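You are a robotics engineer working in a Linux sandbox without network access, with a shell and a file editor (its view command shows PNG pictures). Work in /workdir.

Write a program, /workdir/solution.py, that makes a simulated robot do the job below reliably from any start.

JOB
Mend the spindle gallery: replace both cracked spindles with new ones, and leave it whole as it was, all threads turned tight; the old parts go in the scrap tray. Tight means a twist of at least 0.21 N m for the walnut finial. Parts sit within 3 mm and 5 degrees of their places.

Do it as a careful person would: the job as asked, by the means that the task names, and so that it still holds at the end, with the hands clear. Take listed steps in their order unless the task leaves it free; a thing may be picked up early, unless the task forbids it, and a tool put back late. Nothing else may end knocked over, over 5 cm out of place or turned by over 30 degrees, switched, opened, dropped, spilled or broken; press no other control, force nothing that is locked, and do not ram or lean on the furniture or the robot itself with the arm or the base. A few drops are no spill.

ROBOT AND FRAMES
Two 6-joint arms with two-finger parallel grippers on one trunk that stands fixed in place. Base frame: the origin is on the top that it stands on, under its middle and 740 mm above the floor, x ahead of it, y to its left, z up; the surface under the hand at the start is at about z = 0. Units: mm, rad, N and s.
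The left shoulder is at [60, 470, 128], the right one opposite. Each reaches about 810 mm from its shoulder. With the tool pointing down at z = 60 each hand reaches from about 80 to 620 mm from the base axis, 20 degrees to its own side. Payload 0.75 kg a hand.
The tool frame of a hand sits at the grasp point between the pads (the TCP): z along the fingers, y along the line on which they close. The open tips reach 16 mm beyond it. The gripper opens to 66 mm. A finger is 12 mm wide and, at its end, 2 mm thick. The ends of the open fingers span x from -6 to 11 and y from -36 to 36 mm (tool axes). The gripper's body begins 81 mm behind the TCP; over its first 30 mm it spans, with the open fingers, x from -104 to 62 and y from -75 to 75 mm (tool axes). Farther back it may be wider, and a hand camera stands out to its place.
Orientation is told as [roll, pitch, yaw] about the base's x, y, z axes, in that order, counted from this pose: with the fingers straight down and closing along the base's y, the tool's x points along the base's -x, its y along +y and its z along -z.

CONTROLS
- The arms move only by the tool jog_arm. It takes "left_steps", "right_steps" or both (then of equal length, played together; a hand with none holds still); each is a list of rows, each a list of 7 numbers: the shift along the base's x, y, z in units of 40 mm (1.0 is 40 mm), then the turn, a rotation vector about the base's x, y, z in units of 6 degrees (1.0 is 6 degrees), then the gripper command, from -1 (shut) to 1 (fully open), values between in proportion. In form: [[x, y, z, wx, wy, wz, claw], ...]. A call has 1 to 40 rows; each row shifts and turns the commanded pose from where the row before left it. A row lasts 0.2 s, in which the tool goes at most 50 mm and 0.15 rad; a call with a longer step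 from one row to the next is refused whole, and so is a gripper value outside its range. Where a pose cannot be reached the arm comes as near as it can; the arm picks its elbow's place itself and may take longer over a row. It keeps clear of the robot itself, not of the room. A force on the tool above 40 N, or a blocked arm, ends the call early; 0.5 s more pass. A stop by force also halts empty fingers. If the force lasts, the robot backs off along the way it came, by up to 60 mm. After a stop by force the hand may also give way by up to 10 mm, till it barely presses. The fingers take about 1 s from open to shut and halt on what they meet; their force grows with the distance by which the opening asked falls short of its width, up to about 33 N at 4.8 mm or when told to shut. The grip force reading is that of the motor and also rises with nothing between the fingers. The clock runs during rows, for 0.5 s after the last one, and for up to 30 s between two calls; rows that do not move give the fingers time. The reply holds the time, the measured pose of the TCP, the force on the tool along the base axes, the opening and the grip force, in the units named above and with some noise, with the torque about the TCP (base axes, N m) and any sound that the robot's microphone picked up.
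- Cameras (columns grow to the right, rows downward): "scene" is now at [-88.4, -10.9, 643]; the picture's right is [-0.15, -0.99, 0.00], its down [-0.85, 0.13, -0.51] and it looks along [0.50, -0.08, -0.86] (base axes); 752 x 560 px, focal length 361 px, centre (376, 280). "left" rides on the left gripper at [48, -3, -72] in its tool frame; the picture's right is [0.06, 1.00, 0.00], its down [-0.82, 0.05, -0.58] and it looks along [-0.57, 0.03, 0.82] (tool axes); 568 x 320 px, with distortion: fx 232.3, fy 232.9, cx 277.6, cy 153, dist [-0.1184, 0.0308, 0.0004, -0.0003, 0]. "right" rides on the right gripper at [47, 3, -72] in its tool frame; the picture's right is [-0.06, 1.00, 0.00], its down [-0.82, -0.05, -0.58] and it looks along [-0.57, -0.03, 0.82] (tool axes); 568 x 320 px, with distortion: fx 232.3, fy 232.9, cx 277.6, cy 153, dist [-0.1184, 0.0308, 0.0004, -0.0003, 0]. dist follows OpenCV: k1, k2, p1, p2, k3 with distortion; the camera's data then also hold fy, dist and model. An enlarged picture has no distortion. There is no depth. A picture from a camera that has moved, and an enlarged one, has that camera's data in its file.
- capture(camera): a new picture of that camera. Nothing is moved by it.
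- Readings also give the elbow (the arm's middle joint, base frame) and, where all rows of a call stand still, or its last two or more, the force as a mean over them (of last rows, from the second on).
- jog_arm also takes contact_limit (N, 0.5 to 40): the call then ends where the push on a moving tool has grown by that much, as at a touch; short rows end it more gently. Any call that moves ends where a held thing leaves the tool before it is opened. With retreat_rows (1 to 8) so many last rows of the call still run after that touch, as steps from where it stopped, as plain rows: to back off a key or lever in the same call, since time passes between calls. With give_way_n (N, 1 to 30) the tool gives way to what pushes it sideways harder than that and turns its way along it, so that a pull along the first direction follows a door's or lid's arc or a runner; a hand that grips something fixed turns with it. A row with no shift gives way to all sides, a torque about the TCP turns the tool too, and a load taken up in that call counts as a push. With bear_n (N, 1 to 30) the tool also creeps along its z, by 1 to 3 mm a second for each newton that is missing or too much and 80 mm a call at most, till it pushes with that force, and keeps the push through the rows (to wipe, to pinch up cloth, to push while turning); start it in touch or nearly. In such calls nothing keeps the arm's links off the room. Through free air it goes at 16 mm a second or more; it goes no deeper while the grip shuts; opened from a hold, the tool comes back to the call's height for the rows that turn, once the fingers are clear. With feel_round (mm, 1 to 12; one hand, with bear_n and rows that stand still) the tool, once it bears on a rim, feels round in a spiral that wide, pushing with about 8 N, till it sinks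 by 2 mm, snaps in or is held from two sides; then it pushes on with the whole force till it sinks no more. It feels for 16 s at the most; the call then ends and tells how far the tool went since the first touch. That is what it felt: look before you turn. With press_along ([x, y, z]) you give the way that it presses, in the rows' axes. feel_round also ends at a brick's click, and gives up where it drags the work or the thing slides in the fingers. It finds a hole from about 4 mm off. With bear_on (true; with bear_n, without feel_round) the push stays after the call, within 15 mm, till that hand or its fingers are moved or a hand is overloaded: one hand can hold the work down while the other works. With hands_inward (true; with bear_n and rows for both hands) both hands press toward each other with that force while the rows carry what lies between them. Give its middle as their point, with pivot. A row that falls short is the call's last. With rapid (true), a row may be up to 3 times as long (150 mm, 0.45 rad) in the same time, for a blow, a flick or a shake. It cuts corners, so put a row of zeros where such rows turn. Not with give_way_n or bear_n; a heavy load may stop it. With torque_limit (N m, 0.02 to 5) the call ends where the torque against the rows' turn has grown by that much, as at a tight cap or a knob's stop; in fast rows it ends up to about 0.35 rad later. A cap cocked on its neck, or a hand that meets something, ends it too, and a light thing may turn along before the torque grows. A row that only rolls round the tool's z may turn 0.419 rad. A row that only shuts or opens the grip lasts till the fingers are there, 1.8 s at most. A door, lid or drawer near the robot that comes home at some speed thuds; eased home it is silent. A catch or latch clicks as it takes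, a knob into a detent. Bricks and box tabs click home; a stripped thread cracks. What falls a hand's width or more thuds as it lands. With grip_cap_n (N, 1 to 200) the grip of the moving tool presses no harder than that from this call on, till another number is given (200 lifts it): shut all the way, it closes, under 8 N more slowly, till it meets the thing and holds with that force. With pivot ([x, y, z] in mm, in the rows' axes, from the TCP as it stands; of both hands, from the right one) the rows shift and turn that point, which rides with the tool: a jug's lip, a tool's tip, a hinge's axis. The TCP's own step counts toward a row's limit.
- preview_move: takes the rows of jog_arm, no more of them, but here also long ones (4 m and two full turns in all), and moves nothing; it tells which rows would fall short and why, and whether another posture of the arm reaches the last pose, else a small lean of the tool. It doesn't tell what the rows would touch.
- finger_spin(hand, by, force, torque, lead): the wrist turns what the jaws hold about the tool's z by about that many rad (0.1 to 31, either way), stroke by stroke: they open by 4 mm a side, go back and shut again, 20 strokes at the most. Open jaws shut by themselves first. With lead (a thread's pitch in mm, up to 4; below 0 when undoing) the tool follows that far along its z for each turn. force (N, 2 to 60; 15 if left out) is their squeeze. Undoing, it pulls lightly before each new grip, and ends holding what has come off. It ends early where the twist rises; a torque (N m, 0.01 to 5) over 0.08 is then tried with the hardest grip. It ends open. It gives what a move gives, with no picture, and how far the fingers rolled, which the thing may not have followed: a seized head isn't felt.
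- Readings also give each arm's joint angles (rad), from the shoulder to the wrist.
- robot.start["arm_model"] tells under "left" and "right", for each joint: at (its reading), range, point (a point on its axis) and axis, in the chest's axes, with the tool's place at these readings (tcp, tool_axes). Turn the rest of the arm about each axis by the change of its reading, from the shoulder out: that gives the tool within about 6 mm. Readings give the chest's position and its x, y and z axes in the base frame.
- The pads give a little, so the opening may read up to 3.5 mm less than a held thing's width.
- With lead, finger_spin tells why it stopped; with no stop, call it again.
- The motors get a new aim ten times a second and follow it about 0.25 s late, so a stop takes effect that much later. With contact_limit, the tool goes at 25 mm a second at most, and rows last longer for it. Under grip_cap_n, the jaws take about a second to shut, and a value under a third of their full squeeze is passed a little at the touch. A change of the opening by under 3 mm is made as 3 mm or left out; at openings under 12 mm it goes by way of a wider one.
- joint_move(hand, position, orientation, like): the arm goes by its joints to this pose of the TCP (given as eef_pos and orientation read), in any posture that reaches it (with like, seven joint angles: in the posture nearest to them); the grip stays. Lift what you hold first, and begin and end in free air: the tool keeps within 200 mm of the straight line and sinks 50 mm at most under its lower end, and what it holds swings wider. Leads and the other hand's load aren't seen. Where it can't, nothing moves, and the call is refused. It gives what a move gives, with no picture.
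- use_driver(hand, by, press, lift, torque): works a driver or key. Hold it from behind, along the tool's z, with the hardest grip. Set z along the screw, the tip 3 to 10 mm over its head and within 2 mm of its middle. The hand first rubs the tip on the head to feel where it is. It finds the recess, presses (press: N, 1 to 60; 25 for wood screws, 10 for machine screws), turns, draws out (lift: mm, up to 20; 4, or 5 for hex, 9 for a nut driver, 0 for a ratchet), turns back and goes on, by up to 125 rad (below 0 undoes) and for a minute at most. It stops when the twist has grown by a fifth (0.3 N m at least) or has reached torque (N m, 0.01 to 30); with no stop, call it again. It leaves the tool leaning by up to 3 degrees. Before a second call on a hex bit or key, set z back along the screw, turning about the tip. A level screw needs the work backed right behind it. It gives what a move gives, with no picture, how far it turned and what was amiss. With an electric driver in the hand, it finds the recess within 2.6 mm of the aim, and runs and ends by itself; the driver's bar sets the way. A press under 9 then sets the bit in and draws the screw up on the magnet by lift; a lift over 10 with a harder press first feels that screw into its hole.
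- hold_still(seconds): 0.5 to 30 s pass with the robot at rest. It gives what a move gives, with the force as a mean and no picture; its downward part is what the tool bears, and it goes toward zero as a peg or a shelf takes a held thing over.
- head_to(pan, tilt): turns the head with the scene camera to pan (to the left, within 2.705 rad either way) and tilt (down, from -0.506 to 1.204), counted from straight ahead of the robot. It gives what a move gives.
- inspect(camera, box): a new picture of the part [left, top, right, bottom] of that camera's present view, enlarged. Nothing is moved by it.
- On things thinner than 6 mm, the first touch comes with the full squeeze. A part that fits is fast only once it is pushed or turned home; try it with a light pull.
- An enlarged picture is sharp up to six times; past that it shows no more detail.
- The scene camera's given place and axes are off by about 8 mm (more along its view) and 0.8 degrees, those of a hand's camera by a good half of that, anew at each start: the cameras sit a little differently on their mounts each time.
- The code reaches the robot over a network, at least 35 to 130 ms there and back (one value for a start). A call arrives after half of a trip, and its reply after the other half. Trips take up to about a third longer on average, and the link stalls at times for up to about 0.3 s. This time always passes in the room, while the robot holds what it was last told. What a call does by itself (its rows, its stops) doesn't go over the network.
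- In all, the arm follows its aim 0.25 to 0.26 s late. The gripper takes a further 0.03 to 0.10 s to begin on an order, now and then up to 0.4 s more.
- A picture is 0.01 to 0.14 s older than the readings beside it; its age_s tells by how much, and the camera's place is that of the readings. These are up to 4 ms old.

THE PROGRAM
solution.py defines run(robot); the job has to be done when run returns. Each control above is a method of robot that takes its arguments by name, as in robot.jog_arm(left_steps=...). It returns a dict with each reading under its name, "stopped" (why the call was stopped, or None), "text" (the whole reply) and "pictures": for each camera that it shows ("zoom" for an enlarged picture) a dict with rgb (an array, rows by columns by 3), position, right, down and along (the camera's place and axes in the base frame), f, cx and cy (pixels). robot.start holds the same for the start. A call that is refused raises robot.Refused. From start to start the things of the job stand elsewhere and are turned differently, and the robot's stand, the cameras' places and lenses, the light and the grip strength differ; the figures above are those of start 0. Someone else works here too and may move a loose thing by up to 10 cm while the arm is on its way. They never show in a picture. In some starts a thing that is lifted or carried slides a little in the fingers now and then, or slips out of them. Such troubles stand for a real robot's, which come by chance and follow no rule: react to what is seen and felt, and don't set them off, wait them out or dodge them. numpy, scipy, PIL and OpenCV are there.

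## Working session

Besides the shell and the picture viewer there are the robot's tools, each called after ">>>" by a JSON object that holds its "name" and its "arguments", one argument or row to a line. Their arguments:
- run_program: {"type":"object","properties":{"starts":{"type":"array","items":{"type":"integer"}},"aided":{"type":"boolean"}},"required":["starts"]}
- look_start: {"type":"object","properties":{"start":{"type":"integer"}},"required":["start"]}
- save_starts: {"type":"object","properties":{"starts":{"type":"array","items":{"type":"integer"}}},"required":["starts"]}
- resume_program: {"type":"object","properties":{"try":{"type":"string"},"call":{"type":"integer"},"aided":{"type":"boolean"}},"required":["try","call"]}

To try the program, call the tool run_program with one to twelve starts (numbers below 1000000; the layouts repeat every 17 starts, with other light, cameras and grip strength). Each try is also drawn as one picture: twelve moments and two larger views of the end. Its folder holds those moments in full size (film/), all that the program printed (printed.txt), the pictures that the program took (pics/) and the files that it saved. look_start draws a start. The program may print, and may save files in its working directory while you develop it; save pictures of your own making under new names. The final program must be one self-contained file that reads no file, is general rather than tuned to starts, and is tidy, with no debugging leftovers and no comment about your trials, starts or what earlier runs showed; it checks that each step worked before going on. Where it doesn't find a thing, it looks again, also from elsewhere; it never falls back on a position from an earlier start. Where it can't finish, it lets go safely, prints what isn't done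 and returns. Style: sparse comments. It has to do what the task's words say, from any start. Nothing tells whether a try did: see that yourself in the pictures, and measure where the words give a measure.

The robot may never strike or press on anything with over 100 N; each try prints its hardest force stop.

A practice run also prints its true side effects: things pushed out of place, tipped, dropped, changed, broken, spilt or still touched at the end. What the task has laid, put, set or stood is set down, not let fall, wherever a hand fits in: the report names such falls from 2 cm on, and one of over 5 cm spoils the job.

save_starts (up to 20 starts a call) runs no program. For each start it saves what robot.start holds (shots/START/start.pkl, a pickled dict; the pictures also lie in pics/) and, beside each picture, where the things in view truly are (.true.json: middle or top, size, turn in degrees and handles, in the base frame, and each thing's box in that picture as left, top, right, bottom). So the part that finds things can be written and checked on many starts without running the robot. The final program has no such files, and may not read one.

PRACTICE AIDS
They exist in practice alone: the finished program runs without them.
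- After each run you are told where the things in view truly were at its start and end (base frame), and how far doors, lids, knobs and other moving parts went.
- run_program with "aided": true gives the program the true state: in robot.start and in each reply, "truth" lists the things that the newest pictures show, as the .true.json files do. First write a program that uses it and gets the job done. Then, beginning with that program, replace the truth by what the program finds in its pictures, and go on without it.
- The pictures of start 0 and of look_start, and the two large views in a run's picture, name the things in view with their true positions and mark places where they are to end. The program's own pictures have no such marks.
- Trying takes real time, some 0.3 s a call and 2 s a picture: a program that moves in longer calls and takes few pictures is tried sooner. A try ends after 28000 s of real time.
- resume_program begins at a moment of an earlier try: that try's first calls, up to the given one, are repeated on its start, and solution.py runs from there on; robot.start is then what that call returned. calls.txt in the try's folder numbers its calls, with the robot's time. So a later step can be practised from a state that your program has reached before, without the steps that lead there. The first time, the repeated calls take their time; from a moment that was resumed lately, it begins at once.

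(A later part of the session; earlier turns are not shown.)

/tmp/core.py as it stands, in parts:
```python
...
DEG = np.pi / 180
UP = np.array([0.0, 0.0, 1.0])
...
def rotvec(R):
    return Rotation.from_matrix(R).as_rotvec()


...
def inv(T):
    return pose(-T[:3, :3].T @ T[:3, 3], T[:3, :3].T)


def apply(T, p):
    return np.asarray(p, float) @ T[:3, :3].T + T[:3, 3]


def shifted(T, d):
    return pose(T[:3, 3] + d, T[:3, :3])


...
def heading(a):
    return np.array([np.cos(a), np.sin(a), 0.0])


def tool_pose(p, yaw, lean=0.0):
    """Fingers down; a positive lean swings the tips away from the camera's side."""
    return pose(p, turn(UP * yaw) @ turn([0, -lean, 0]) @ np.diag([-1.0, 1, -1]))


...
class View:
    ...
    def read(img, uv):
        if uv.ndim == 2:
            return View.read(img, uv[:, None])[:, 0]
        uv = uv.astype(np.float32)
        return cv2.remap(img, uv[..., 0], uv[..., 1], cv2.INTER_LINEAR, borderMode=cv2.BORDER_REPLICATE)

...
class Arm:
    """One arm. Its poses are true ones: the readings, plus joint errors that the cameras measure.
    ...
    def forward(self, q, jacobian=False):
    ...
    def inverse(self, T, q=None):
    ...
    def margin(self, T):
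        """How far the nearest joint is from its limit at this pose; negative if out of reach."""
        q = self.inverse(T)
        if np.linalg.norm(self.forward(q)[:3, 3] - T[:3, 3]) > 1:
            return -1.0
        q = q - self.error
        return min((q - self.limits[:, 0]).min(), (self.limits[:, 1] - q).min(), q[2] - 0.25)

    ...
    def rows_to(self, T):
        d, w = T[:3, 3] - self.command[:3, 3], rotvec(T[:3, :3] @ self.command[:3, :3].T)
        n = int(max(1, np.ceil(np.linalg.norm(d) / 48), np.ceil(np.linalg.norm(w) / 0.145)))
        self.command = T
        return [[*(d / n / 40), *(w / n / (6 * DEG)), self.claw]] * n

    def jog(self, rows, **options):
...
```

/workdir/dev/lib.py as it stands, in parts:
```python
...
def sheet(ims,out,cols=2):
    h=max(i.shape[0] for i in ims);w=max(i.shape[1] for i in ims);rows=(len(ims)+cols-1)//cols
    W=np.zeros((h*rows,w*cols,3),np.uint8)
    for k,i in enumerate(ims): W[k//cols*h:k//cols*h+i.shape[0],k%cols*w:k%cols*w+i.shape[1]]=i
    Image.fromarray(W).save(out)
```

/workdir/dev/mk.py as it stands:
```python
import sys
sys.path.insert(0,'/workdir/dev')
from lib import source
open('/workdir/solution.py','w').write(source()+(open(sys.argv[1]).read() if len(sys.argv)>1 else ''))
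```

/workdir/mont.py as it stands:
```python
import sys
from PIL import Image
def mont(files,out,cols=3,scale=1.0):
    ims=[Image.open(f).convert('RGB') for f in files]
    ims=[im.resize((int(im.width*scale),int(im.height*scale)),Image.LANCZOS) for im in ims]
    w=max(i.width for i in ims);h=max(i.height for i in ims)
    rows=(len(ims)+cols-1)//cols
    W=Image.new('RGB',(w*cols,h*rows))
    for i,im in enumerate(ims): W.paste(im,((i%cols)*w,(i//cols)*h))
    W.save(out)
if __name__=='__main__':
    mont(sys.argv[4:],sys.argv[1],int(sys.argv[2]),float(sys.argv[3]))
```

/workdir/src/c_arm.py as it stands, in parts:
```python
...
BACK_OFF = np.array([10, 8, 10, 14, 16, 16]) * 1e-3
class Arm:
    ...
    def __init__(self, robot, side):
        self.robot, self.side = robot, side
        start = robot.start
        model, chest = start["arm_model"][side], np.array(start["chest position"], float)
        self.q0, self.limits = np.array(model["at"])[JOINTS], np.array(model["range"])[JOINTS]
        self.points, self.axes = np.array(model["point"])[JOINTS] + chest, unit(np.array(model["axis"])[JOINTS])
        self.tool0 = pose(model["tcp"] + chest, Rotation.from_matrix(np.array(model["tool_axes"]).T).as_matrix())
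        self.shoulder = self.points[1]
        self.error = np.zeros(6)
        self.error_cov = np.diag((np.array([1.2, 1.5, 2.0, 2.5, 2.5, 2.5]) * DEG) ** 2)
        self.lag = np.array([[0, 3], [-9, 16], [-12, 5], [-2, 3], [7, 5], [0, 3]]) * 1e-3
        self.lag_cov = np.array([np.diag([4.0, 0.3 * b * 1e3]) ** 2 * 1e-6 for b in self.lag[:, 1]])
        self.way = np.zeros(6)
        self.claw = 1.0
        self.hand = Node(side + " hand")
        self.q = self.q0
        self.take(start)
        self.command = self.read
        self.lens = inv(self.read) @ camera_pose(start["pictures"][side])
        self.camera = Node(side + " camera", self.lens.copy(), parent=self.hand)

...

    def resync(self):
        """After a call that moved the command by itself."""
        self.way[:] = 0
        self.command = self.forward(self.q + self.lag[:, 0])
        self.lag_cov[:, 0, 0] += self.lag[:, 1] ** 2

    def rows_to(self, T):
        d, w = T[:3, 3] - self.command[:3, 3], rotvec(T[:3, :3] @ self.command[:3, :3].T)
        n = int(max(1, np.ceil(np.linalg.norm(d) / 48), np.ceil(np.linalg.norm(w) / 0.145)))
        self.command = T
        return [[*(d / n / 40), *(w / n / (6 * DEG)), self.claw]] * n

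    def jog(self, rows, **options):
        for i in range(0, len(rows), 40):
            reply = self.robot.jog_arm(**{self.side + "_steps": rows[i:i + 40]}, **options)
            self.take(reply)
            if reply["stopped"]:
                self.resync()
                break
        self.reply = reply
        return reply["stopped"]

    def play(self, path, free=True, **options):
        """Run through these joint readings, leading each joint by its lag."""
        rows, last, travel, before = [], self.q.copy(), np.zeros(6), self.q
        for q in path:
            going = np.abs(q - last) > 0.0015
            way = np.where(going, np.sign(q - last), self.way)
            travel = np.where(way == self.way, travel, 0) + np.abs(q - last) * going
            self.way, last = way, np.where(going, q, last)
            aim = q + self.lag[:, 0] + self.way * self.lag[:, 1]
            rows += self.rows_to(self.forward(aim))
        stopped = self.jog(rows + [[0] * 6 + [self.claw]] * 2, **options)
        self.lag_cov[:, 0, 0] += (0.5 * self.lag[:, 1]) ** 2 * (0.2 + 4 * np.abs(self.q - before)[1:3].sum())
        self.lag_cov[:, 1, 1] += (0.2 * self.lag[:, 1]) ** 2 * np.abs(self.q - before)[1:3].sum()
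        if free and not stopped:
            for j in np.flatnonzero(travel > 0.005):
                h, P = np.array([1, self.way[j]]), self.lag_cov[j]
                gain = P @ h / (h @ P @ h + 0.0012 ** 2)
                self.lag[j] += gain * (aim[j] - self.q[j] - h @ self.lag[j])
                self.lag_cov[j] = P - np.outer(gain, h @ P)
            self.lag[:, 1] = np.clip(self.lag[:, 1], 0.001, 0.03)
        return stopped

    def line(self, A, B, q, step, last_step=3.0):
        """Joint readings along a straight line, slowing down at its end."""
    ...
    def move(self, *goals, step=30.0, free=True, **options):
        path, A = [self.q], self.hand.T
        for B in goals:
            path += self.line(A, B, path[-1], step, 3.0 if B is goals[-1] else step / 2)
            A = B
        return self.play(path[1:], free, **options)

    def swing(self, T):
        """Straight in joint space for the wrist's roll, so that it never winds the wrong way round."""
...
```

```bash
cd /workdir && cat runs/008_start0/printed.txt | head -70; cd runs/008_start0/pics; ls | grep png | tr '\n' ' '; python3 /workdir/mont.py /workdir/pics/a.png 3 1 $(ls *zoom.png | tail -n +4 )
```

```text
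right swing [-1.3 -2.5  8.8] [14.7  2.3 -6. ] None
   appr [-5.6  0.1  0.9] [ 4.7 26.6  7.8] [ 16.5  -4.8  13.6 -17.  -15.3   9.8   3.   15.6   6.9   2.3   6.7   4.5]
   appr [-1.2  0.8  1. ] [ 1.9 -3.5 -1. ] [ 14.7  -1.1  13.3 -17.1 -15.1   7.    2.3  15.6   6.9   2.3   6.7   3.8]
left swing [-2.6  4.7 11.9] [-20.4  -8.2   2.9] None
   appr [-1.2 -4.2 -0.1] [-11.6  12.1  -6. ] [ 19.7  -0.6  18.1 -17.4 -18.9  14.4   1.   14.8   6.9   2.3   4.2   1.6]
   appr [-0.2 -0.2  0.7] [-0.2 -4.5 -5. ] [ 18.7   1.3  18.7 -16.2 -18.4  15.2   1.   14.8   6.9   2.4   4.    2. ]
66 66.0 66.0
50 50.1 50.1
33 33.0 33.0
19 18.9 18.9
0 0.0 0.0
right swing [-2.1  1.8 -6.2] [-35.7  18.7  -3.8] None
   appr [ 0.1  2.5 -6.3] [-12.7   7.7   8.5] [  7.8 -37.8  42.1 -17.  -49.3   1.6   1.9  18.4   5.9   2.3   3.9   6. ]
right swing [-0.5  1.3  1.2] [ 1.6  1.3 -1.5] None
   appr [-0.7  0.1 -0. ] [-1.3  1.6 -1.5] [  6.6 -45.1  56.5 -17.7 -56.5  -3.3   1.9  18.2   4.8   2.3   3.6   5.7]
right swing [-2.7  0.5  0.8] [ 24.2 -13.9   3.5] None
   appr [-1.   1.2  1.4] [ 26.2 -14.8   3.5] [  4.6 -18.5  25.3 -16.1 -28.2  -5.    1.8  17.5   2.1   2.3   1.    5.7]
right swing [ 0.3 -0.4 -1.2] [3.2 6.6 6.7] None
   appr [-0.4  1.1 -1.1] [ 4.5  2.3 -3.3] [  7.2 -17.1  19.3 -19.1 -23.8   1.    1.   17.4   1.8   2.2   1.    3.3]
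right swing [-1.3 -2.   2. ] [-3.3 -1.3  8.1] None
   appr [-0.1  0.3 -1.7] [ 4.2  1.2 -1.6] [  7.3 -11.8  16.  -20.2 -24.5   6.4   1.2  17.2   1.7   2.2   1.1   2.6]
right swing [ 0.8  0.9 -3.8] [ -3.7  -2.3 -13.5] None
   appr [0.4 2.2 0.2] [0.1 1.9 3.2] [  7.3 -22.3  21.7 -20.7 -24.4  -3.1   1.2  21.8   7.4   2.    3.9   1.2]
right swing [-1.7 -2.9  2.7] [-7.8  3.5  6.6] None
   appr [ 0.3 -1.  -0.5] [-8.6  0.8  4.6] [  7.4 -20.1  25.3 -16.6 -41.4   2.2   1.1  21.6   7.5   2.5   4.6   1.9]
right swing [-1.7 -1.3  2.9] [ 32.1 -10.4   4.9] None
   appr [ 0.4  1.  -5.1] [-15.6   0.9  -1.1] [  5.4  -1.6   3.7 -13.  -17.1   2.    1.   15.8   6.7   2.6   3.7   1.9]
right swing [-1.1 -1.4  3.1] [10.2  3.9 11.9] None
   appr [-0.4 -0.2 -0.2] [-2.6  3.7  5.5] [  8.8  11.3   0.3 -25.3 -19.4  25.7   1.2  13.9   6.5   5.3   3.8   3. ]
right swing [-4.5  1.7  0.9] [ 1.3  9.7 22.5] None
   appr [-1.   0.8 -1.9] [-1.8 -7.8  8.6] [  7.2  11.2  -0.9 -64.5 -10.6  65.3   1.   12.5   6.6   7.5   3.6   4.4]
right swing [ 3.  -2.2 -0.3] [ -6.2  -3.3 -22. ] None
left swing [-1.9  1.5 -2.5] [11.1  8.7 -1.8] None
   appr [-1.9 -0.5 -2.7] [ 5.3  0.8 -3.8] [ 16.3  -0.8  11.7 -16.3 -20.2  13.5   1.   14.2   6.7   3.3   4.2   1.3]
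left swing [-2.3 -0.9 -1.5] [ 9.  14.  -2.1] None
   appr [-1.6 -1.  -1.7] [ 9.  12.  -2.1] [ 14.5  -9.4  14.7 -19.2 -25.2  12.9   1.6  14.1   6.4   2.8   4.3   1.4]
left swing [-0.9 -0.3  0.2] [ 2.   3.  -5.2] None
   appr [-0.8 -1.3  0.2] [ 2.   5.  -0.2] [ 12.7 -14.7  19.6 -20.9 -31.8  13.1   1.5  14.1   7.4   2.7   4.4   1. ]
left swing [-0.3  0.4  0.2] [ -8.6 -13.1   2.2] None
   appr [ 0.8 -2.5 -4.3] [0.7 2.7 4.2] [ 10.3  -8.1   2.9 -22.7 -11.2   9.5   1.3  18.    7.6   2.7   4.2   1. ]
left swing [ -7.1  18.5 -14.2] [ -2.6 -11.1   5.1] None
   appr [ -7.9  18.3 -20.2] [ 5.8 -5.6  5.1] [  6.8  -2.9 -22.7 -16.   10.8   5.2   1.2  18.1   1.    2.9   1.    1. ]
left swing [ -7.8  19.4 -12.1] [30.5 13.3  9.1] None
   appr [-8.4 27.  -8.5] [59.3 15.8  0.6] [  7.6 -14.8  88.3 -11.7 -22.1   3.7   1.2  17.7   7.7   3.   10.8   2.7]
left swing [-3.7 18.5  3.5] [ 39.9 -22.2  10.3] None
   appr [-1.6  1.   2.2] [-0.2 -5.8  6.3] [  1.6  25.6  51.9  31.9 -51.1  -9.4   1.   13.5   6.2   4.7  12.    2.1]
left swing [ 1.   3.4 10.4] [ 13.1 -18.5  13.4] None
   appr [-3.4  0.5 -0.5] [3.  2.9 2.9] [-11.3  30.4  78.5  60.8 -91.6 -38.6   1.   13.4   7.2   3.   13.4   1. ]
left swing [-0.5  2.5 -0.5] [-78.2  31.4   8. ] None
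left swing [-6.2 10.8 -0.5] [ 5.1 14.4 57.7] None
   appr [ 4.1  4.7 -1.7] [-7.8  9.2 33. ] [ 42.2  65.4  15.8  -7.7 -77.7 -13.1   4.8  17.7   7.4   1.   13.6   3.2]
000_left.png 000_right.png 000_scene.png 010_zoom.png 011_zoom.png 012_zoom.png 015_zoom.png 016_right.png 017_zoom.png 021_zoom.png 022_right.png 023_zoom.png 026_zoom.png 027_right.png 028_zoom.png 032_zoom.png 033_right.png 034_zoom.png 037_zoom.png 038_right.png 039_zoom.png 046_right.png 050_right.png 054_right.png 058_right.png 062_right.png 066_right.png 070_right.png 074_right.png 078_right.png 082_right.png 083_zoom.png 090_left.png 094_left.png 097_left.png 101_left.png 105_left.png 108_left.png 112_left.png 116_left.png 121_left.png 122_zoom.png 123_zoom.png 
```

View /workdir/pics/a.png

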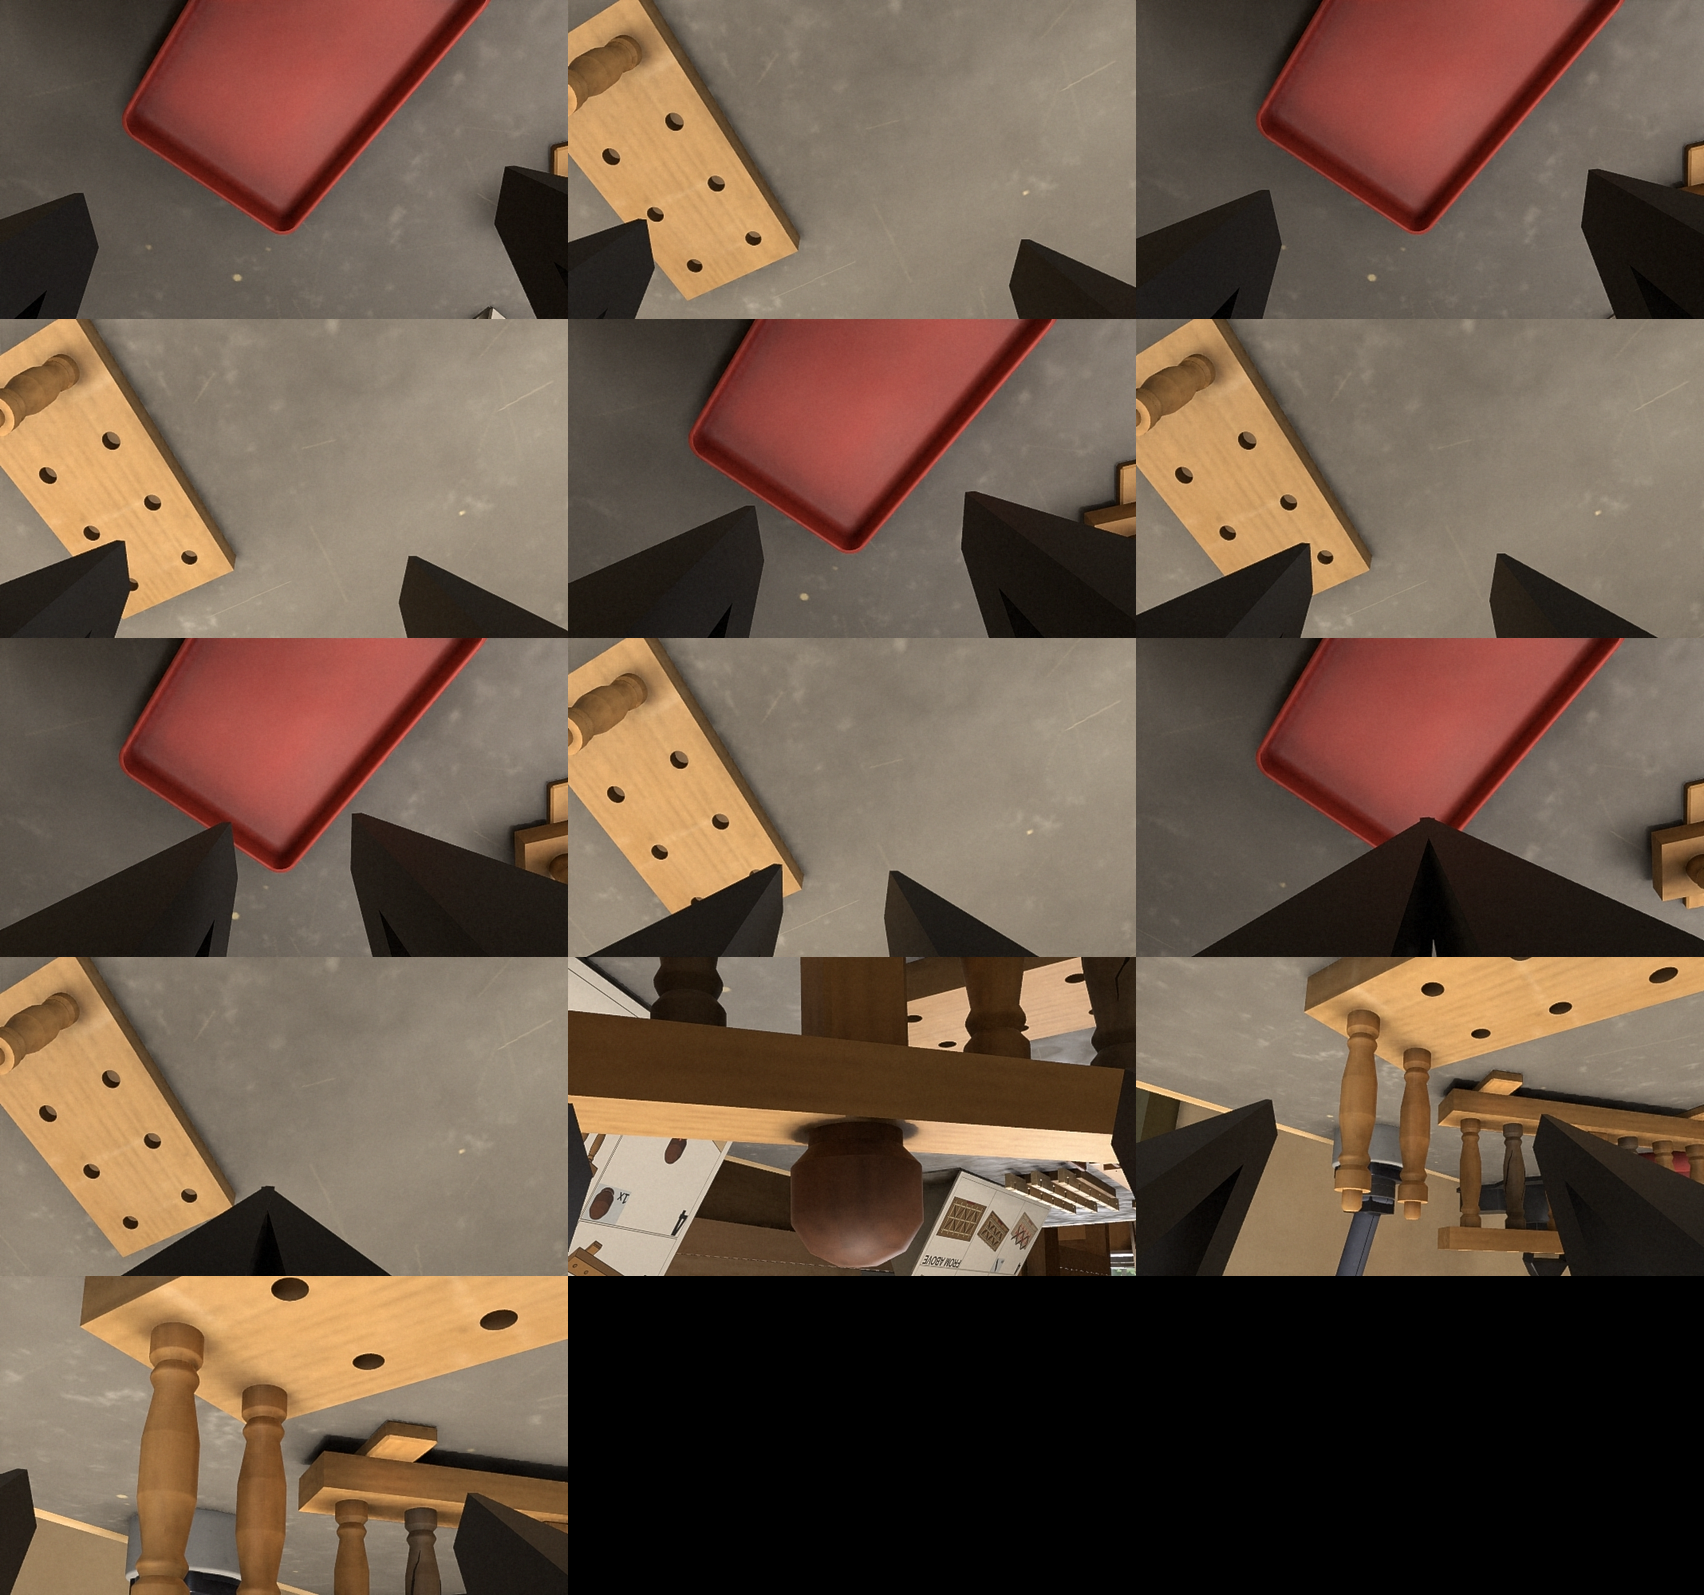

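```bash
cd /workdir && cat > dev/x2.py <<'EOF'

def run(robot):
    import pickle
    R=Arm(robot,'right'); log=[]
    R.command=tool_pose([300,-470,330],0)
    rng=np.random.default_rng(1)
    amp=np.array([20,55,30,22,30,22])*1e-3
    for i in range(45):
        while True:
            r=rng.uniform(200,680); az=rng.uniform(-0.1,0.1); z=rng.uniform(110,300); lean=rng.uniform(-25,60)*DEG
            T=tool_pose(np.array([60,-470,z])+r*heading(az),az+rng.uniform(-0.8,0.8),lean)
            if R.margin(T)>0.15 and r<520+200*np.sin(max(lean,0)): break
        q=R.inverse(T)
        for s in (1,-1):
            rows=[]
            for k in (1,1,1,1,0.7,0.5,0.35,0.2,0.1,0.05,0,0,0):
                rows+=R.rows_to(R.forward(q-s*amp*k))
            R.jog(rows); log.append((q,s,R.q.copy(),R.reply['stopped']))
    pickle.dump((robot.start,log),open('log.pkl','wb'))
EOF
python3 dev/mk.py dev/x2.py
cat > dev/an3.py <<'EOF'
from lib import *
np.set_printoptions(precision=1)
class Rb: pass
for run in sys.argv[1:]:
  st,log=pickle.load(open(f'/workdir/runs/{run}/log.pkl','rb'))
  rb=Rb(); rb.start=st; A=Arm(rb,'right')
  F=[];C=[];B=[]
  for a,b in zip(log[::2],log[1::2]):
    q=a[0]; sp=(q-a[2])*1e3; sn=(q-b[2])*1e3
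    T,J=A.forward(q,True)
    W=T[:3,3]-200*T[:3,2]
    Jw=J[:3]+np.cross(J[3:].T,-200*T[:3,2]).T
    F.append(np.c_[np.ones(6),Jw[2]/100,(J[2]-Jw[2])/100,np.r_[0,Jw[2,1]+Jw[2,2]*np.sign(A.axes[1]@A.axes[2])*-1,0,0,0,0]/100]); C.append((sp+sn)/2); B.append((sp-sn)/2)
  F=np.array(F);C=np.array(C);B=np.array(B)
  print(run,[l[3] for l in log if l[3]])
  for j in range(6):
    cols=[[0],[0,1,2,3],[0,1,2],[0,2],[0,2],[0]][j]
    X=F[:,j][:,cols]
    c=np.linalg.lstsq(X,C[:,j],rcond=None)[0]; b=np.linalg.lstsq(X,B[:,j],rcond=None)[0]
    print(j,'centre',c.round(2).tolist(),'res %.1f'%np.std(C[:,j]-X@c),'(%.1f, mean %.1f)'%(np.std(C[:,j]),C[:,j].mean()),' band',b.round(2).tolist(),'res %.1f'%np.std(B[:,j]-X@b),'(%.1f mean %.1f)'%(np.std(B[:,j]),B[:,j].mean()))
print(F[:3,1],F[:3,2],F[:3,4])
EOF
```

```text
(no output)
```

>>> {"name": "run_program", "arguments": {
  "starts": [4,13]
}}

```text
start 4: the program ran to its end; ended at 342 s after 90 calls; force stops 0; side effects: none; picture: runs/009_start4/film.png
truly, at the start (base frame, mm): oak rail base middle [196.0, 45.0, 77.0], turned -78.0 degrees; oak spindle middle [170.0, 168.0, 78.0], turned -78.0 degrees; oak spindle middle [141.0, 349.0, 70.0], turned -82.0 degrees; oak spindle middle [187.0, 86.0, 78.0], turned -78.0 degrees; oak spindle middle [147.0, 299.0, 70.0], turned -82.0 degrees; oak spindle middle [214.0, -37.0, 78.0], turned -78.0 degrees; oak spindle middle [223.0, -78.0, 78.0], turned -78.0 degrees; oak handrail middle [196.0, 45.0, 135.0], turned -78.0 degrees; walnut finial middle [196.0, 45.0, 161.0], turned -78.0 degrees; cracked spindle middle [178.0, 127.0, 78.0], turned -78.0 degrees; cracked spindle middle [205.0, 4.0, 78.0], turned -78.0 degrees; scrap tray top [157.0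, -280.0, 4.0], turned -128.0 degrees; spindle holder middle [212.0, 333.0, 11.0], turned -82.0 degrees; scrap tray middle [157.0, -280.0, 15.0], turned -128.0 degrees; leaflet middle [451.0, 20.0, 133.0], turned -86.0 degrees; walnut brace middle [283.0, 575.0, 18.0], turned -90.0 degrees
truly, at the end (base frame, mm): oak rail base middle [196.0, 45.0, 77.0], turned -78.0 degrees; oak spindle middle [170.0, 168.0, 78.0], turned -78.0 degrees; oak spindle middle [141.0, 349.0, 70.0], turned -82.0 degrees; oak spindle middle [187.0, 86.0, 78.0], turned -78.0 degrees; oak spindle middle [147.0, 299.0, 70.0], turned -82.0 degrees; oak spindle middle [214.0, -37.0, 78.0], turned -78.0 degrees; oak spindle middle [223.0, -78.0, 78.0], turned -78.0 degrees; oak handrail middle [196.0, 45.0, 135.0], turned -78.0 degrees; walnut finial middle [196.0, 45.0, 161.0], turned -78.0 degrees; cracked spindle middle [178.0, 127.0, 78.0], turned -78.0 degrees; cracked spindle middle [205.0, 4.0, 78.0], turned -78.0 degrees; scrap tray top [157.0, -280.0, 4.0], turned -128.0 degrees; spindle holder middle [212.0, 333.0, 11.0], turned -82.0 degrees; scrap tray middle [157.0, -280.0, 15.0], turned -128.0 degrees; leaflet middle [451.0, 20.0, 133.0], turned -86.0 degrees; walnut brace middle [283.0, 575.0, 18.0], turned -90.0 degrees

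start 13: the program ran to its end; ended at 335 s after 90 calls; force stops 0; side effects: none; picture: runs/009_start13/film.png
truly, at the start (base frame, mm): oak rail base middle [236.0, 65.0, 77.0], turned -162.0 degrees; oak spindle middle [356.0, 103.0, 78.0], turned -162.0 degrees; oak spindle middle [319.0, 358.0, 70.0], turned -107.0 degrees; oak spindle middle [276.0, 77.0, 78.0], turned -162.0 degrees; oak spindle middle [305.0, 310.0, 70.0], turned -107.0 degrees; oak spindle middle [116.0, 26.0, 78.0], turned -162.0 degrees; oak handrail middle [236.0, 65.0, 135.0], turned -162.0 degrees; walnut finial middle [236.0, 65.0, 161.0], turned -162.0 degrees; cracked spindle middle [316.0, 90.0, 78.0], turned -162.0 degrees; scrap tray top [268.0, -332.0, 4.0], turned -72.0 degrees; spindle holder middle [378.0, 314.0, 11.0], turned -107.0 degrees; scrap tray middle [268.0, -332.0, 15.0], turned -72.0 degrees; walnut brace middle [295.0, 575.0, 18.0], turned -90.0 degrees; walnut brace middle [333.0, 575.0, 18.0], turned -90.0 degrees; walnut brace middle [257.0, 575.0, 18.0], turned -90.0 degrees; walnut brace middle [371.0, 575.0, 18.0], turned -90.0 degrees
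truly, at the end (base frame, mm): oak rail base middle [236.0, 65.0, 77.0], turned -162.0 degrees; oak spindle middle [356.0, 103.0, 78.0], turned -162.0 degrees; oak spindle middle [319.0, 358.0, 70.0], turned -107.0 degrees; oak spindle middle [276.0, 77.0, 78.0], turned -162.0 degrees; oak spindle middle [305.0, 310.0, 70.0], turned -107.0 degrees; oak spindle middle [116.0, 26.0, 78.0], turned -162.0 degrees; oak handrail middle [236.0, 65.0, 135.0], turned -162.0 degrees; walnut finial middle [236.0, 65.0, 161.0], turned -162.0 degrees; cracked spindle middle [316.0, 90.0, 78.0], turned -162.0 degrees; scrap tray top [268.0, -332.0, 4.0], turned -72.0 degrees; scrap tray middle [268.0, -332.0, 15.0], turned -72.0 degrees; spindle holder middle [378.0, 314.0, 11.0], turned -107.0 degrees; walnut brace middle [295.0, 575.0, 18.0], turned -90.0 degrees; walnut brace middle [333.0, 575.0, 18.0], turned -90.0 degrees; walnut brace middle [257.0, 575.0, 18.0], turned -90.0 degrees; walnut brace middle [371.0, 575.0, 18.0], turned -90.0 degrees
```

```bash
cd /workdir/dev && python3 an3.py 009_start4 010_start13
```

```text
009_start4 []
0 centre [0.74] res 2.6 (2.6, mean 0.7)  band [2.43] res 1.4 (1.4 mean 2.4)
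1 centre [-35.7, -7.05, 0.85, 12.56] res 3.4 (7.3, mean -18.6)  band [2.23, -4.56, -1.13, 1.21] res 1.5 (4.2 mean 17.7)
2 centre [9.1, 6.45, 3.24] res 3.2 (3.7, mean -11.6)  band [15.21, 4.23, -0.57] res 3.2 (3.3 mean 3.4)
3 centre [-0.22, -10.79] res 10.6 (12.8, mean 0.1)  band [1.59, -0.65] res 2.7 (2.8 mean 1.6)
4 centre [7.47, -3.08] res 4.6 (5.0, mean 8.8)  band [4.93, 0.05] res 1.9 (1.9 mean 4.9)
5 centre [-3.96] res 14.4 (14.4, mean -4.0)  band [0.86] res 3.7 (3.7 mean 0.9)Traceback (most recent call last):
  File "/workdir/dev/an3.py", line 5, in <module>
    st,log=pickle.load(open(f'/workdir/runs/{run}/log.pkl','rb'))
                       ~~~~^^^^^^^^^^^^^^^^^^^^^^^^^^^^^^^^^^^^^
FileNotFoundError: [Errno 2] No such file or directory: '/workdir/runs/010_start13/log.pkl'
```

```bash
cd /workdir/dev && cat >> an3.py <<'EOF'
for i,(a,b) in enumerate(zip(log[::2],log[1::2])):
    if i%2==0: print(a[0].round(1),C[i].round(0),B[i].round(0))
EOF
python3 an3.py 009_start13
```

```text
009_start13 ['stopped in row 9 (right hand): the arm was blocked (upper arm on something outside); the commanded pose is now the measured one']
0 centre [-8.63] res 10.2 (10.2, mean -8.6)  band [2.07] res 1.4 (1.4 mean 2.1)
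1 centre [-23.15, 4.55, 0.28, -2.56] res 11.0 (11.3, mean -37.4)  band [4.89, -3.5, -1.09, 0.09] res 1.1 (4.2 mean 17.3)
2 centre [-19.83, -7.12, 1.37] res 10.9 (11.0, mean -0.2)  band [9.48, 2.44, -1.11] res 2.7 (2.8 mean 3.2)
3 centre [-2.6, 6.01] res 13.4 (14.0, mean -2.8)  band [3.52, -1.63] res 8.9 (9.0 mean 3.6)
4 centre [7.09, -2.92] res 12.4 (12.5, mean 8.3)  band [3.51, -2.86] res 5.2 (5.5 mean 4.7)
5 centre [3.47] res 11.3 (11.3, mean 3.5)  band [-1.25] res 7.2 (7.2 mean -1.3)
[[ 1.  -2.9 -1.5 -0.5]
 [ 1.  -3.5 -0.5 -0.6]
 [ 1.  -4.4 -1.2 -1.5]] [[ 1.  -2.4 -1.5  0. ]
 [ 1.  -2.9 -0.5  0. ]
 [ 1.  -2.9 -1.2  0. ]] [[ 1.  -0.   0.4  0. ]
 [ 1.   0.  -0.4  0. ]
 [ 1.   0.  -1.1  0. ]]
[ 0.3 -0.   2.2 -1.5  0.4  1.8] [ -2. -20. -10.  30.  -3. -33.] [ 4. 18.  5.  5.  4. -6.]
[ 0.1  0.3  1.5 -0.4  0.7  0.7] [ -3. -26. -11.   8.   4.  -7.] [ 3. 20.  3. -2.  2.  3.]
[-0.3  0.4  1.5  1.1  0.9 -1.5] [ -2. -25. -11.  -2.   2.   9.] [ 3. 21.  2.  2.  4.  2.]
[ 0.1  0.7  0.6 -0.   1.9 -0.5] [  1. -22. -17.   0.   9.   3.] [ 2. 21. -4. -0.  3. -0.]
[ 0.2  0.3  1.7 -0.7  0.7  1.1] [ -3. -24. -11.  14.   2. -16.] [ 3. 20.  2.  1.  5. -2.]
[-0.4 -0.4  2.1  0.5  1.  -1. ] [-19. -33.  -2.   5.   5.   2.] [ 3. 11.  5. -1. -1.  6.]
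[-0.  -0.4  1.8  0.   1.5 -0.2] [-12. -33.  -5.  -7.   6.   1.] [ 3. 13.  6.  1.  2.  1.]
[ 0.1 -0.5  2.3 -0.   1.2  0.3] [ -4. -40.  -0. -16.  15.  13.] [ 3. 13.  4. -1.  5.  4.]
[-0.1  0.3  1.1  0.3  1.3 -0.6] [ -8. -48.  13.   2. -14.   5.] [ 3. 22. -1.  3.  5. -0.]
[-0.3 -0.4  2.4  0.6  0.6 -0.9] [-20. -43.   1.   2.   8.   7.] [ 1. 12.  6.  3.  4. -3.]
[ 0.1  0.4  1.  -0.   1.7  0.1] [ -4. -48.  13. -12.  -5.   5.] [ 3. 22. -1. -1.  3.  3.]
[-0.2 -0.4  1.9  0.5  1.1 -0.8] [-17. -31.  -9.   8.   5.   5.] [-0. 13.  5.  5.  4. -4.]
[-0.  -0.2  2.1 -0.   1.5 -0. ] [-10. -42.  -1. -14.  12.   6.] [ 2. 14.  5.  2.  2.  1.]
[ 0.1 -0.3  2.   0.   0.9 -0.1] [ -5. -42.   2. -12.   4.  16.] [ 4. 17.  3. -0.  4.  3.]
[ 0.1 -0.1  2.1 -1.2  0.5  1.4] [ -7. -39.  -1.   4.  11.  -7.] [  3.  17.   3.  11.   5. -10.]
[-0.  -0.4  2.4  0.6  0.4 -0.8] [-22. -46.   2.  -9.  15.   9.] [ 1. 15.  5. -5.  2.  4.]
[-0.1  0.4  1.2  0.1  1.8  0.4] [ -2. -39.  -0. -14.  12.   4.] [ 2. 20.  2.  1.  3.  0.]
[ 0.1  0.3  1.6 -0.5  0.7  0.8] [ -3. -43.   6. -20.   5.  19.] [ 3. 21.  3.  3.  5.  3.]
[-0.1  0.2  1.8  0.1  0.7 -0.2] [ -6. -47.  11. -11.  -4.  16.] [ 4. 20.  5.  1.  4.  2.]
[-0.6 -0.4  2.4  1.1  1.1 -1.8] [-32. -31.  -9.   2.  30.  15.] [ 3. 12.  4. -0.  3.  2.]
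[ 0.2 -0.5  2.5 -0.3  0.8  0.7] [  0. -43.  -3. -16.  28.  13.] [ 1. 12.  6.  3.  3. -2.]
[ 0.   0.2  1.6 -0.4  1.   0.9] [ -3. -44.   8. -17.   5.  11.] [ 3. 20.  1.  2.  6. -2.]
[ 0.2  0.5  1.1 -0.2  1.9 -0.5] [ -3. -62.  36. -10. -16.  -1.] [ 4. 21.  2.  2.  3.  2.]
```

```bash
cd /workdir/dev && cat > an3.py <<'EOF'
from lib import *
from scipy.optimize import least_squares
np.set_printoptions(precision=1)
class Rb: pass
for run in sys.argv[1:]:
  st,log=pickle.load(open(f'/workdir/runs/{run}/log.pkl','rb'))
  rb=Rb(); rb.start=st; A=Arm(rb,'right')
  stop=[i for i,l in enumerate(log) if l[3]]
  if stop:
    print('stop',stop,log[stop[0]][0].round(2).tolist(),log[stop[0]][2].round(2).tolist()); log=log[stop[0]//2*2+2:]
  F=[];C=[];B=[];JI=[]
  for a,b in zip(log[::2],log[1::2]):
    q=a[0]; sp=(q-a[2])*1e3; sn=(q-b[2])*1e3
    if q[4]<0.7: continue
    T,J=A.forward(q,True)
    Jw=J[:3]+np.cross(J[3:].T,-200*T[:3,2]).T
    F.append(np.c_[Jw[2]/100,(J[2]-Jw[2])/100,np.r_[0,Jw[2,1]-Jw[2,2],0,0,0,0]/100]); C.append((sp+sn)/2); B.append((sp-sn)/2); JI.append(np.linalg.inv(J)*[1e3,1e3,1e3,1,1,1])
  F=np.array(F);C=np.array(C);B=np.array(B);JI=np.array(JI)
  def model(x):
    M=JI@x[:6]
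    M[:,1]+=F[:,1,0]*x[6]+F[:,1,1]*x[7]+F[:,1,2]*x[8]
    M[:,2]+=F[:,2,0]*x[9]+F[:,2,1]*x[10]
    M[:,3]+=F[:,3,1]*x[11]; M[:,4]+=F[:,4,1]*x[12]
    return M
  r=least_squares(lambda x:(model(x)-C).ravel(),np.zeros(13),loss='soft_l1'); print(run,len(C),r.x,np.std(model(r.x)-C,0))
  for j in range(6):
    X=np.c_[np.ones(len(C)),np.abs(F[:,j,0]+0.35*F[:,j,1])]; b=np.linalg.lstsq(X,B[:,j],rcond=None)[0]; print(j,b,np.median(B[:,j]),np.std(X@b-B[:,j]).round(1),np.corrcoef(B[:,j],np.linalg.norm(JI[:,2,:3],axis=1))[0,1].round(1))
EOF
python3 an3.py 009_start4 009_start13
```

```text
009_start4 36 [-1.   0.5 -0.4 -0.7 10.6  2.9  6.4 -1.4 -0.6  2.1  2.3  0.5  1.3] [2.3 3.  3.2 3.8 4.2 3.6]
0 [2.4 0. ] 2.573872564758897 1.5 0.1
1 [5.5 3.4] 18.13015585742245 1.6 0.7
2 [0.8 0.7] 4.1397014398255045 3.4 -0.8
3 [ 2.4 -3.2] 1.7322455269850323 1.9 0.0
4 [4.5 1.9] 4.327035058982021 2.0 0.5
5 [     1.5 -31021.2] 0.808822462129259 2.8 -0.2
stop [18] [0.15, -0.94, 2.34, -0.12, 0.89, 0.16] [0.16, -0.92, 2.33, -0.23, 0.79, 0.23]
009_start13 29 [ -4.6  -4.5   5.   -5.6  -7.5 -13.7   6.   -0.6  -0.2   1.8   3.1   8.7   2. ] [3.9 3.6 5.1 5.8 6.3 4.4]
0 [2.1 0. ] 2.4031185873846646 1.3 0.3
1 [5.1 3.4] 18.21765733277557 1.2 0.9
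2 [ 7.9 -1.7] 2.7105738595434303 2.1 -0.8
3 [1.5 3. ] 1.953600208634553 1.6 0.2
4 [3.9 0.4] 3.7968376585849617 1.5 0.1
5 [  0.7 -94. ] 0.9850742331071055 2.2 -0.1
```

```bash
cd /workdir && python3 - <<'EOF'
s=open('src/c_arm.py').read()
a=s.index("        self.lag = np.array"); b=s.index("        self.way = np.zeros(6)")
s=s[:a]+"        self.doubt = np.full(6, 0.005 ** 2)\n"+s[b:]
s=s.replace("        self.command = self.read\n","        self.resync()\n")
a=s.index("    def resync"); b=s.index("    def rows_to")
s=s[:a]+'''    def lag(self, q):
        """Each joint's sag under gravity and its friction band, in rad."""
        T, J = self.forward(q, True)
        hand = np.cross(J[3:].T, 200 * T[:3, 2])[:, 2] / 100
        wrist = J[2] / 100 - hand
        sag = np.array([0, 6.2, 2, 0, 0, 0]) * wrist + np.array([0, -1, 2.7, 2, 1.6, 0]) * hand
        band = np.array([2.5, 5.3 + 3.4 * abs(wrist[1] + 0.35 * hand[1]), 4.5, 2.2, 4.3, 2.2])
        return sag * 1e-3, band * 1e-3

    def resync(self, measured=False):
        """After a call that moved the command by itself."""
        self.way[:] = 0
        sag, band = self.lag(self.q)
        self.command = self.read if measured else self.forward(self.q + sag)
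        self.doubt = self.doubt + band ** 2

'''+s[b:]
s=s.replace('''                self.resync()
                break''','''                self.resync("now the measured one" in reply["stopped"])
                break''')
a=s.index("            aim = q + self.lag[:, 0]"); b=s.index("        return stopped")
s=s[:a]+'''            sag, band = self.lag(q)
            aim = q + sag + self.way * band
            rows += self.rows_to(self.forward(aim))
        stopped = self.jog(rows + [[0] * 6 + [self.claw]] * 2, **options)
        self.doubt = self.doubt + 0.001 ** 2 + 0.006 ** 2 * np.abs(self.q - before).sum()
        if free and not stopped:
            gain = self.doubt / (self.doubt + 0.0012 ** 2) * (travel > 0.005)
            self.command = self.forward(aim + gain * (self.q - path[-1]))
            self.doubt = self.doubt * (1 - gain)
'''+s[b:]
open('src/c_arm.py','w').write(s)
EOF
cat > dev/x3.py <<'EOF'

def run(robot):
    np.set_printoptions(precision=2,suppress=True,linewidth=200)
    A=Arm(robot,'right'); rng=np.random.default_rng(0)
    def appr(T,scale,prof,rise,step,last):
        top = shifted(T, UP * rise)
        q_top = A.inverse(top, A.q + A.error) - A.error
        path = A.line(top, T, q_top, step, last)
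        way = np.where(path[-1] - q_top < -0.003, -1, 1); way[[0, 3, 5]] = 1
        if prof=='blend':
            n=len(path); ks=np.linspace(1,0,n+1)
            A.play([q_top-way*BACK_OFF*scale]*2+[q-way*BACK_OFF*scale*k for q,k in zip(path,ks[1:])])
        else:
            A.play([q_top - way * BACK_OFF*scale * k for k in prof]+path)
    V={'a':(1,(1,1,.6,.25,0),8,3,2),'b':(1.5,(1,1,.66,.33,0),8,4,4),'c':(1.5,'blend',9,3,3),'d':(2,'blend',12,2,2),'e':(1.5,(1,1,.8,.6,.4,.2,0),8,1.5,1.5)}
    for p,l in (([380,-120,170],0),([450,-50,190],35)):
      T0=tool_pose(p,0.9,l*DEG)
      A.swing(shifted(T0,UP*60)); A.move(T0); print('first',A.hand.at-T0[:3,3])
      for k,v in V.items():
        E=[]
        for i in range(9):
            T=shifted(T0,rng.normal(size=3)*1.5)
            robot.hold_still(seconds=4)
            appr(T,*v)
            E.append(np.r_[apply(A.hand.T,[0,0,50])-apply(T,[0,0,50]),rotvec(A.hand.T[:3,:3]@T[:3,:3].T)*1e3])
        E=np.array(E); print(k,'first',E[0],'rms',np.sqrt((E[1:]**2).mean(0)))
EOF
python3 dev/mk.py dev/x3.py
```

```text
(no output)
```

>>> {"name": "run_program", "arguments": {
  "starts": [4]
}}

```text
start 4: the program ran to its end; ended at 673 s after 184 calls; force stops 0; side effects: none; picture: runs/010_start4/film.png
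truly, at the start (base frame, mm): oak rail base middle [196.0, 45.0, 77.0], turned -78.0 degrees; oak spindle middle [170.0, 168.0, 78.0], turned -78.0 degrees; oak spindle middle [141.0, 349.0, 70.0], turned -82.0 degrees; oak spindle middle [187.0, 86.0, 78.0], turned -78.0 degrees; oak spindle middle [147.0, 299.0, 70.0], turned -82.0 degrees; oak spindle middle [214.0, -37.0, 78.0], turned -78.0 degrees; oak spindle middle [223.0, -78.0, 78.0], turned -78.0 degrees; oak handrail middle [196.0, 45.0, 135.0], turned -78.0 degrees; walnut finial middle [196.0, 45.0, 161.0], turned -78.0 degrees; cracked spindle middle [178.0, 127.0, 78.0], turned -78.0 degrees; cracked spindle middle [205.0, 4.0, 78.0], turned -78.0 degrees; scrap tray top [157.0, -280.0, 4.0], turned -128.0 degrees; spindle holder middle [212.0, 333.0, 11.0], turned -82.0 degrees; scrap tray middle [157.0, -280.0, 15.0], turned -128.0 degrees; leaflet middle [451.0, 20.0, 133.0], turned -86.0 degrees; walnut brace middle [283.0, 575.0, 18.0], turned -90.0 degrees
truly, at the end (base frame, mm): oak rail base middle [196.0, 45.0, 77.0], turned -78.0 degrees; oak spindle middle [170.0, 168.0, 78.0], turned -78.0 degrees; oak spindle middle [141.0, 349.0, 70.0], turned -82.0 degrees; oak spindle middle [187.0, 86.0, 78.0], turned -78.0 degrees; oak spindle middle [147.0, 299.0, 70.0], turned -82.0 degrees; oak spindle middle [214.0, -37.0, 78.0], turned -78.0 degrees; oak spindle middle [223.0, -78.0, 78.0], turned -78.0 degrees; oak handrail middle [196.0, 45.0, 135.0], turned -78.0 degrees; walnut finial middle [196.0, 45.0, 161.0], turned -78.0 degrees; cracked spindle middle [178.0, 127.0, 78.0], turned -78.0 degrees; cracked spindle middle [205.0, 4.0, 78.0], turned -78.0 degrees; scrap tray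 top [157.0, -280.0, 4.0], turned -128.0 degrees; leaflet middle [475.0, 23.0, 133.0], turned -82.0 degrees; spindle holder middle [212.0, 333.0, 11.0], turned -82.0 degrees; scrap tray middle [157.0, -280.0, 15.0], turned -128.0 degrees; walnut brace middle [283.0, 575.0, 18.0], turned -90.0 degrees
first [1.1 0.9 3.1]
a first [ 1.05 -0.08 -1.96 -1.57  1.24  6.  ] rms [0.47 0.63 0.69 3.39 2.1  3.06]
b first [-0.13  0.23 -0.13  2.81  0.33  2.  ] rms [0.64 0.61 0.44 3.36 2.34 2.9 ]
c first [-0.97  1.11 -0.24  0.   -0.   -1.  ] rms [0.81 1.46 0.85 2.64 2.68 2.45]
d first [-1.23  0.73 -0.46  1.25  1.56 -6.  ] rms [0.91 0.63 1.57 4.35 2.75 2.76]
e first [-1.17  0.65 -0.43 -3.43 -1.11  2.  ] rms [0.56 0.53 0.68 2.54 2.2  3.82]
first [-1.1  2.4  4.1]
a first [-0.18  0.13 -3.42 -5.88  3.63 -1.57] rms [0.74 0.86 1.95 4.32 4.66 4.94]
b first [-0.32  1.27  0.08  2.66  3.11 -5.13] rms [1.03 0.75 0.69 3.81 2.59 3.83]
c first [-0.51  0.34  0.41  0.59  3.73 -5.71] rms [0.57 0.94 0.64 1.9  2.12 3.6 ]
d first [-1.33  0.58  0.31  2.15  2.48 -2.71] rms [0.72 0.49 1.66 3.15 3.95 4.38]
e first [-0.12  0.21 -0.09  1.13  1.2   0.15] rms [0.45 0.54 1.07 3.17 3.65 2.3 ]
```

```bash
cd /workdir/dev && cat > an4.py <<'EOF'
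from lib import *
st,log=pickle.load(open('/workdir/runs/008_start0/log.pkl','rb'))
ims=[]
for side in ('right','left'):
  C=[]
  for e in log:
    if e['tag']=='finger' and e['cam']==side and e['width']>10:
        p=e['pic']; g=cv2.GaussianBlur(p['rgb'].astype(np.float32),(0,0),0.6).max(2)
        up=cv2.resize(g,None,fx=4,fy=4,interpolation=cv2.INTER_CUBIC)
        m=(up<(52 if side=='right' else 80)).astype(np.uint8); m[:600]=0
        m=cv2.morphologyEx(m,cv2.MORPH_OPEN,np.ones((3,3)))
        cs=sorted(cv2.findContours(m,cv2.RETR_EXTERNAL,cv2.CHAIN_APPROX_NONE)[0],key=cv2.contourArea)[-2:]
        cs=sorted(cs,key=lambda c:c[:,0,0].mean())
        out=[]
        for c in cs:
            a=(cv2.approxPolyDP(c,4,True)[:,0]+0.5)/4
            a=a[(a[:,1]<310)&(a[:,0]>3)&(a[:,0]<565)]
            out.append(a[np.argsort(a[:,1])][:4].round(1).tolist())
        print(side,e['width'],out)
        if e['width'] in (66.0,33.0): ims.append(cv2.resize((255*(p['rgb'][150:]/255.)**0.5).astype(np.uint8),None,fx=1.6,fy=1.6,interpolation=cv2.INTER_CUBIC))
  print({k:v for k,v in p.items() if k!='rgb'} and (p['f'],p['cx'],p['cy']))
for e in log:
    if e['tag']=='fingerfull' and e['width'] in (66.0,18.9): ims.append(cv2.resize((255*(e['pic']['rgb']/255.)**0.5).astype(np.uint8),None,fx=1.6,fy=1.6,interpolation=cv2.INTER_CUBIC)[100:])
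sheet(ims,'/workdir/pics/a.png')
EOF
python3 an4.py
```

```text
right 66.0 [[[82.6, 193.4], [74.6, 193.4], [98.4, 247.9]], [[551.1, 150.1], [553.1, 152.1], [549.4, 159.9], [516.6, 166.6]]]
right 50.1 [[[133.1, 190.6], [122.6, 190.9], [145.4, 244.9]], [[551.4, 150.1], [547.9, 150.1], [463.4, 169.6], [452.9, 170.6]]]
right 33.0 [[[176.9, 187.4], [186.6, 187.6], [195.6, 242.4]], [[551.1, 150.1], [548.1, 150.1], [407.6, 173.1], [397.9, 173.9]]]
right 18.9 [[[229.4, 185.6], [221.6, 185.6], [203.9, 193.4], [231.4, 205.1]], [[547.1, 150.1], [549.1, 150.4], [361.4, 175.6], [352.9, 176.1]]]
(567.7, 277.2, 291.4)
left 66.0 [[[68.6, 219.9], [77.9, 220.4], [86.6, 267.6]], [[453.6, 239.9], [463.4, 240.4], [441.4, 284.9]]]
left 50.1 [[[114.6, 222.6], [124.1, 223.1], [128.4, 258.6], [130.6, 263.1]], [[408.9, 237.9], [417.4, 237.9], [399.4, 281.9]]]
left 33.0 [[[164.6, 224.6], [173.1, 225.4], [176.4, 272.4]], [[369.1, 234.9], [361.4, 235.1], [353.9, 280.6]]]
left 18.9 [[[205.6, 226.6], [213.4, 227.6], [183.9, 234.6], [186.9, 235.4]], [[321.9, 233.9], [331.1, 233.9], [316.6, 280.9]]]
(567.7, 277.2, 291.4)
```

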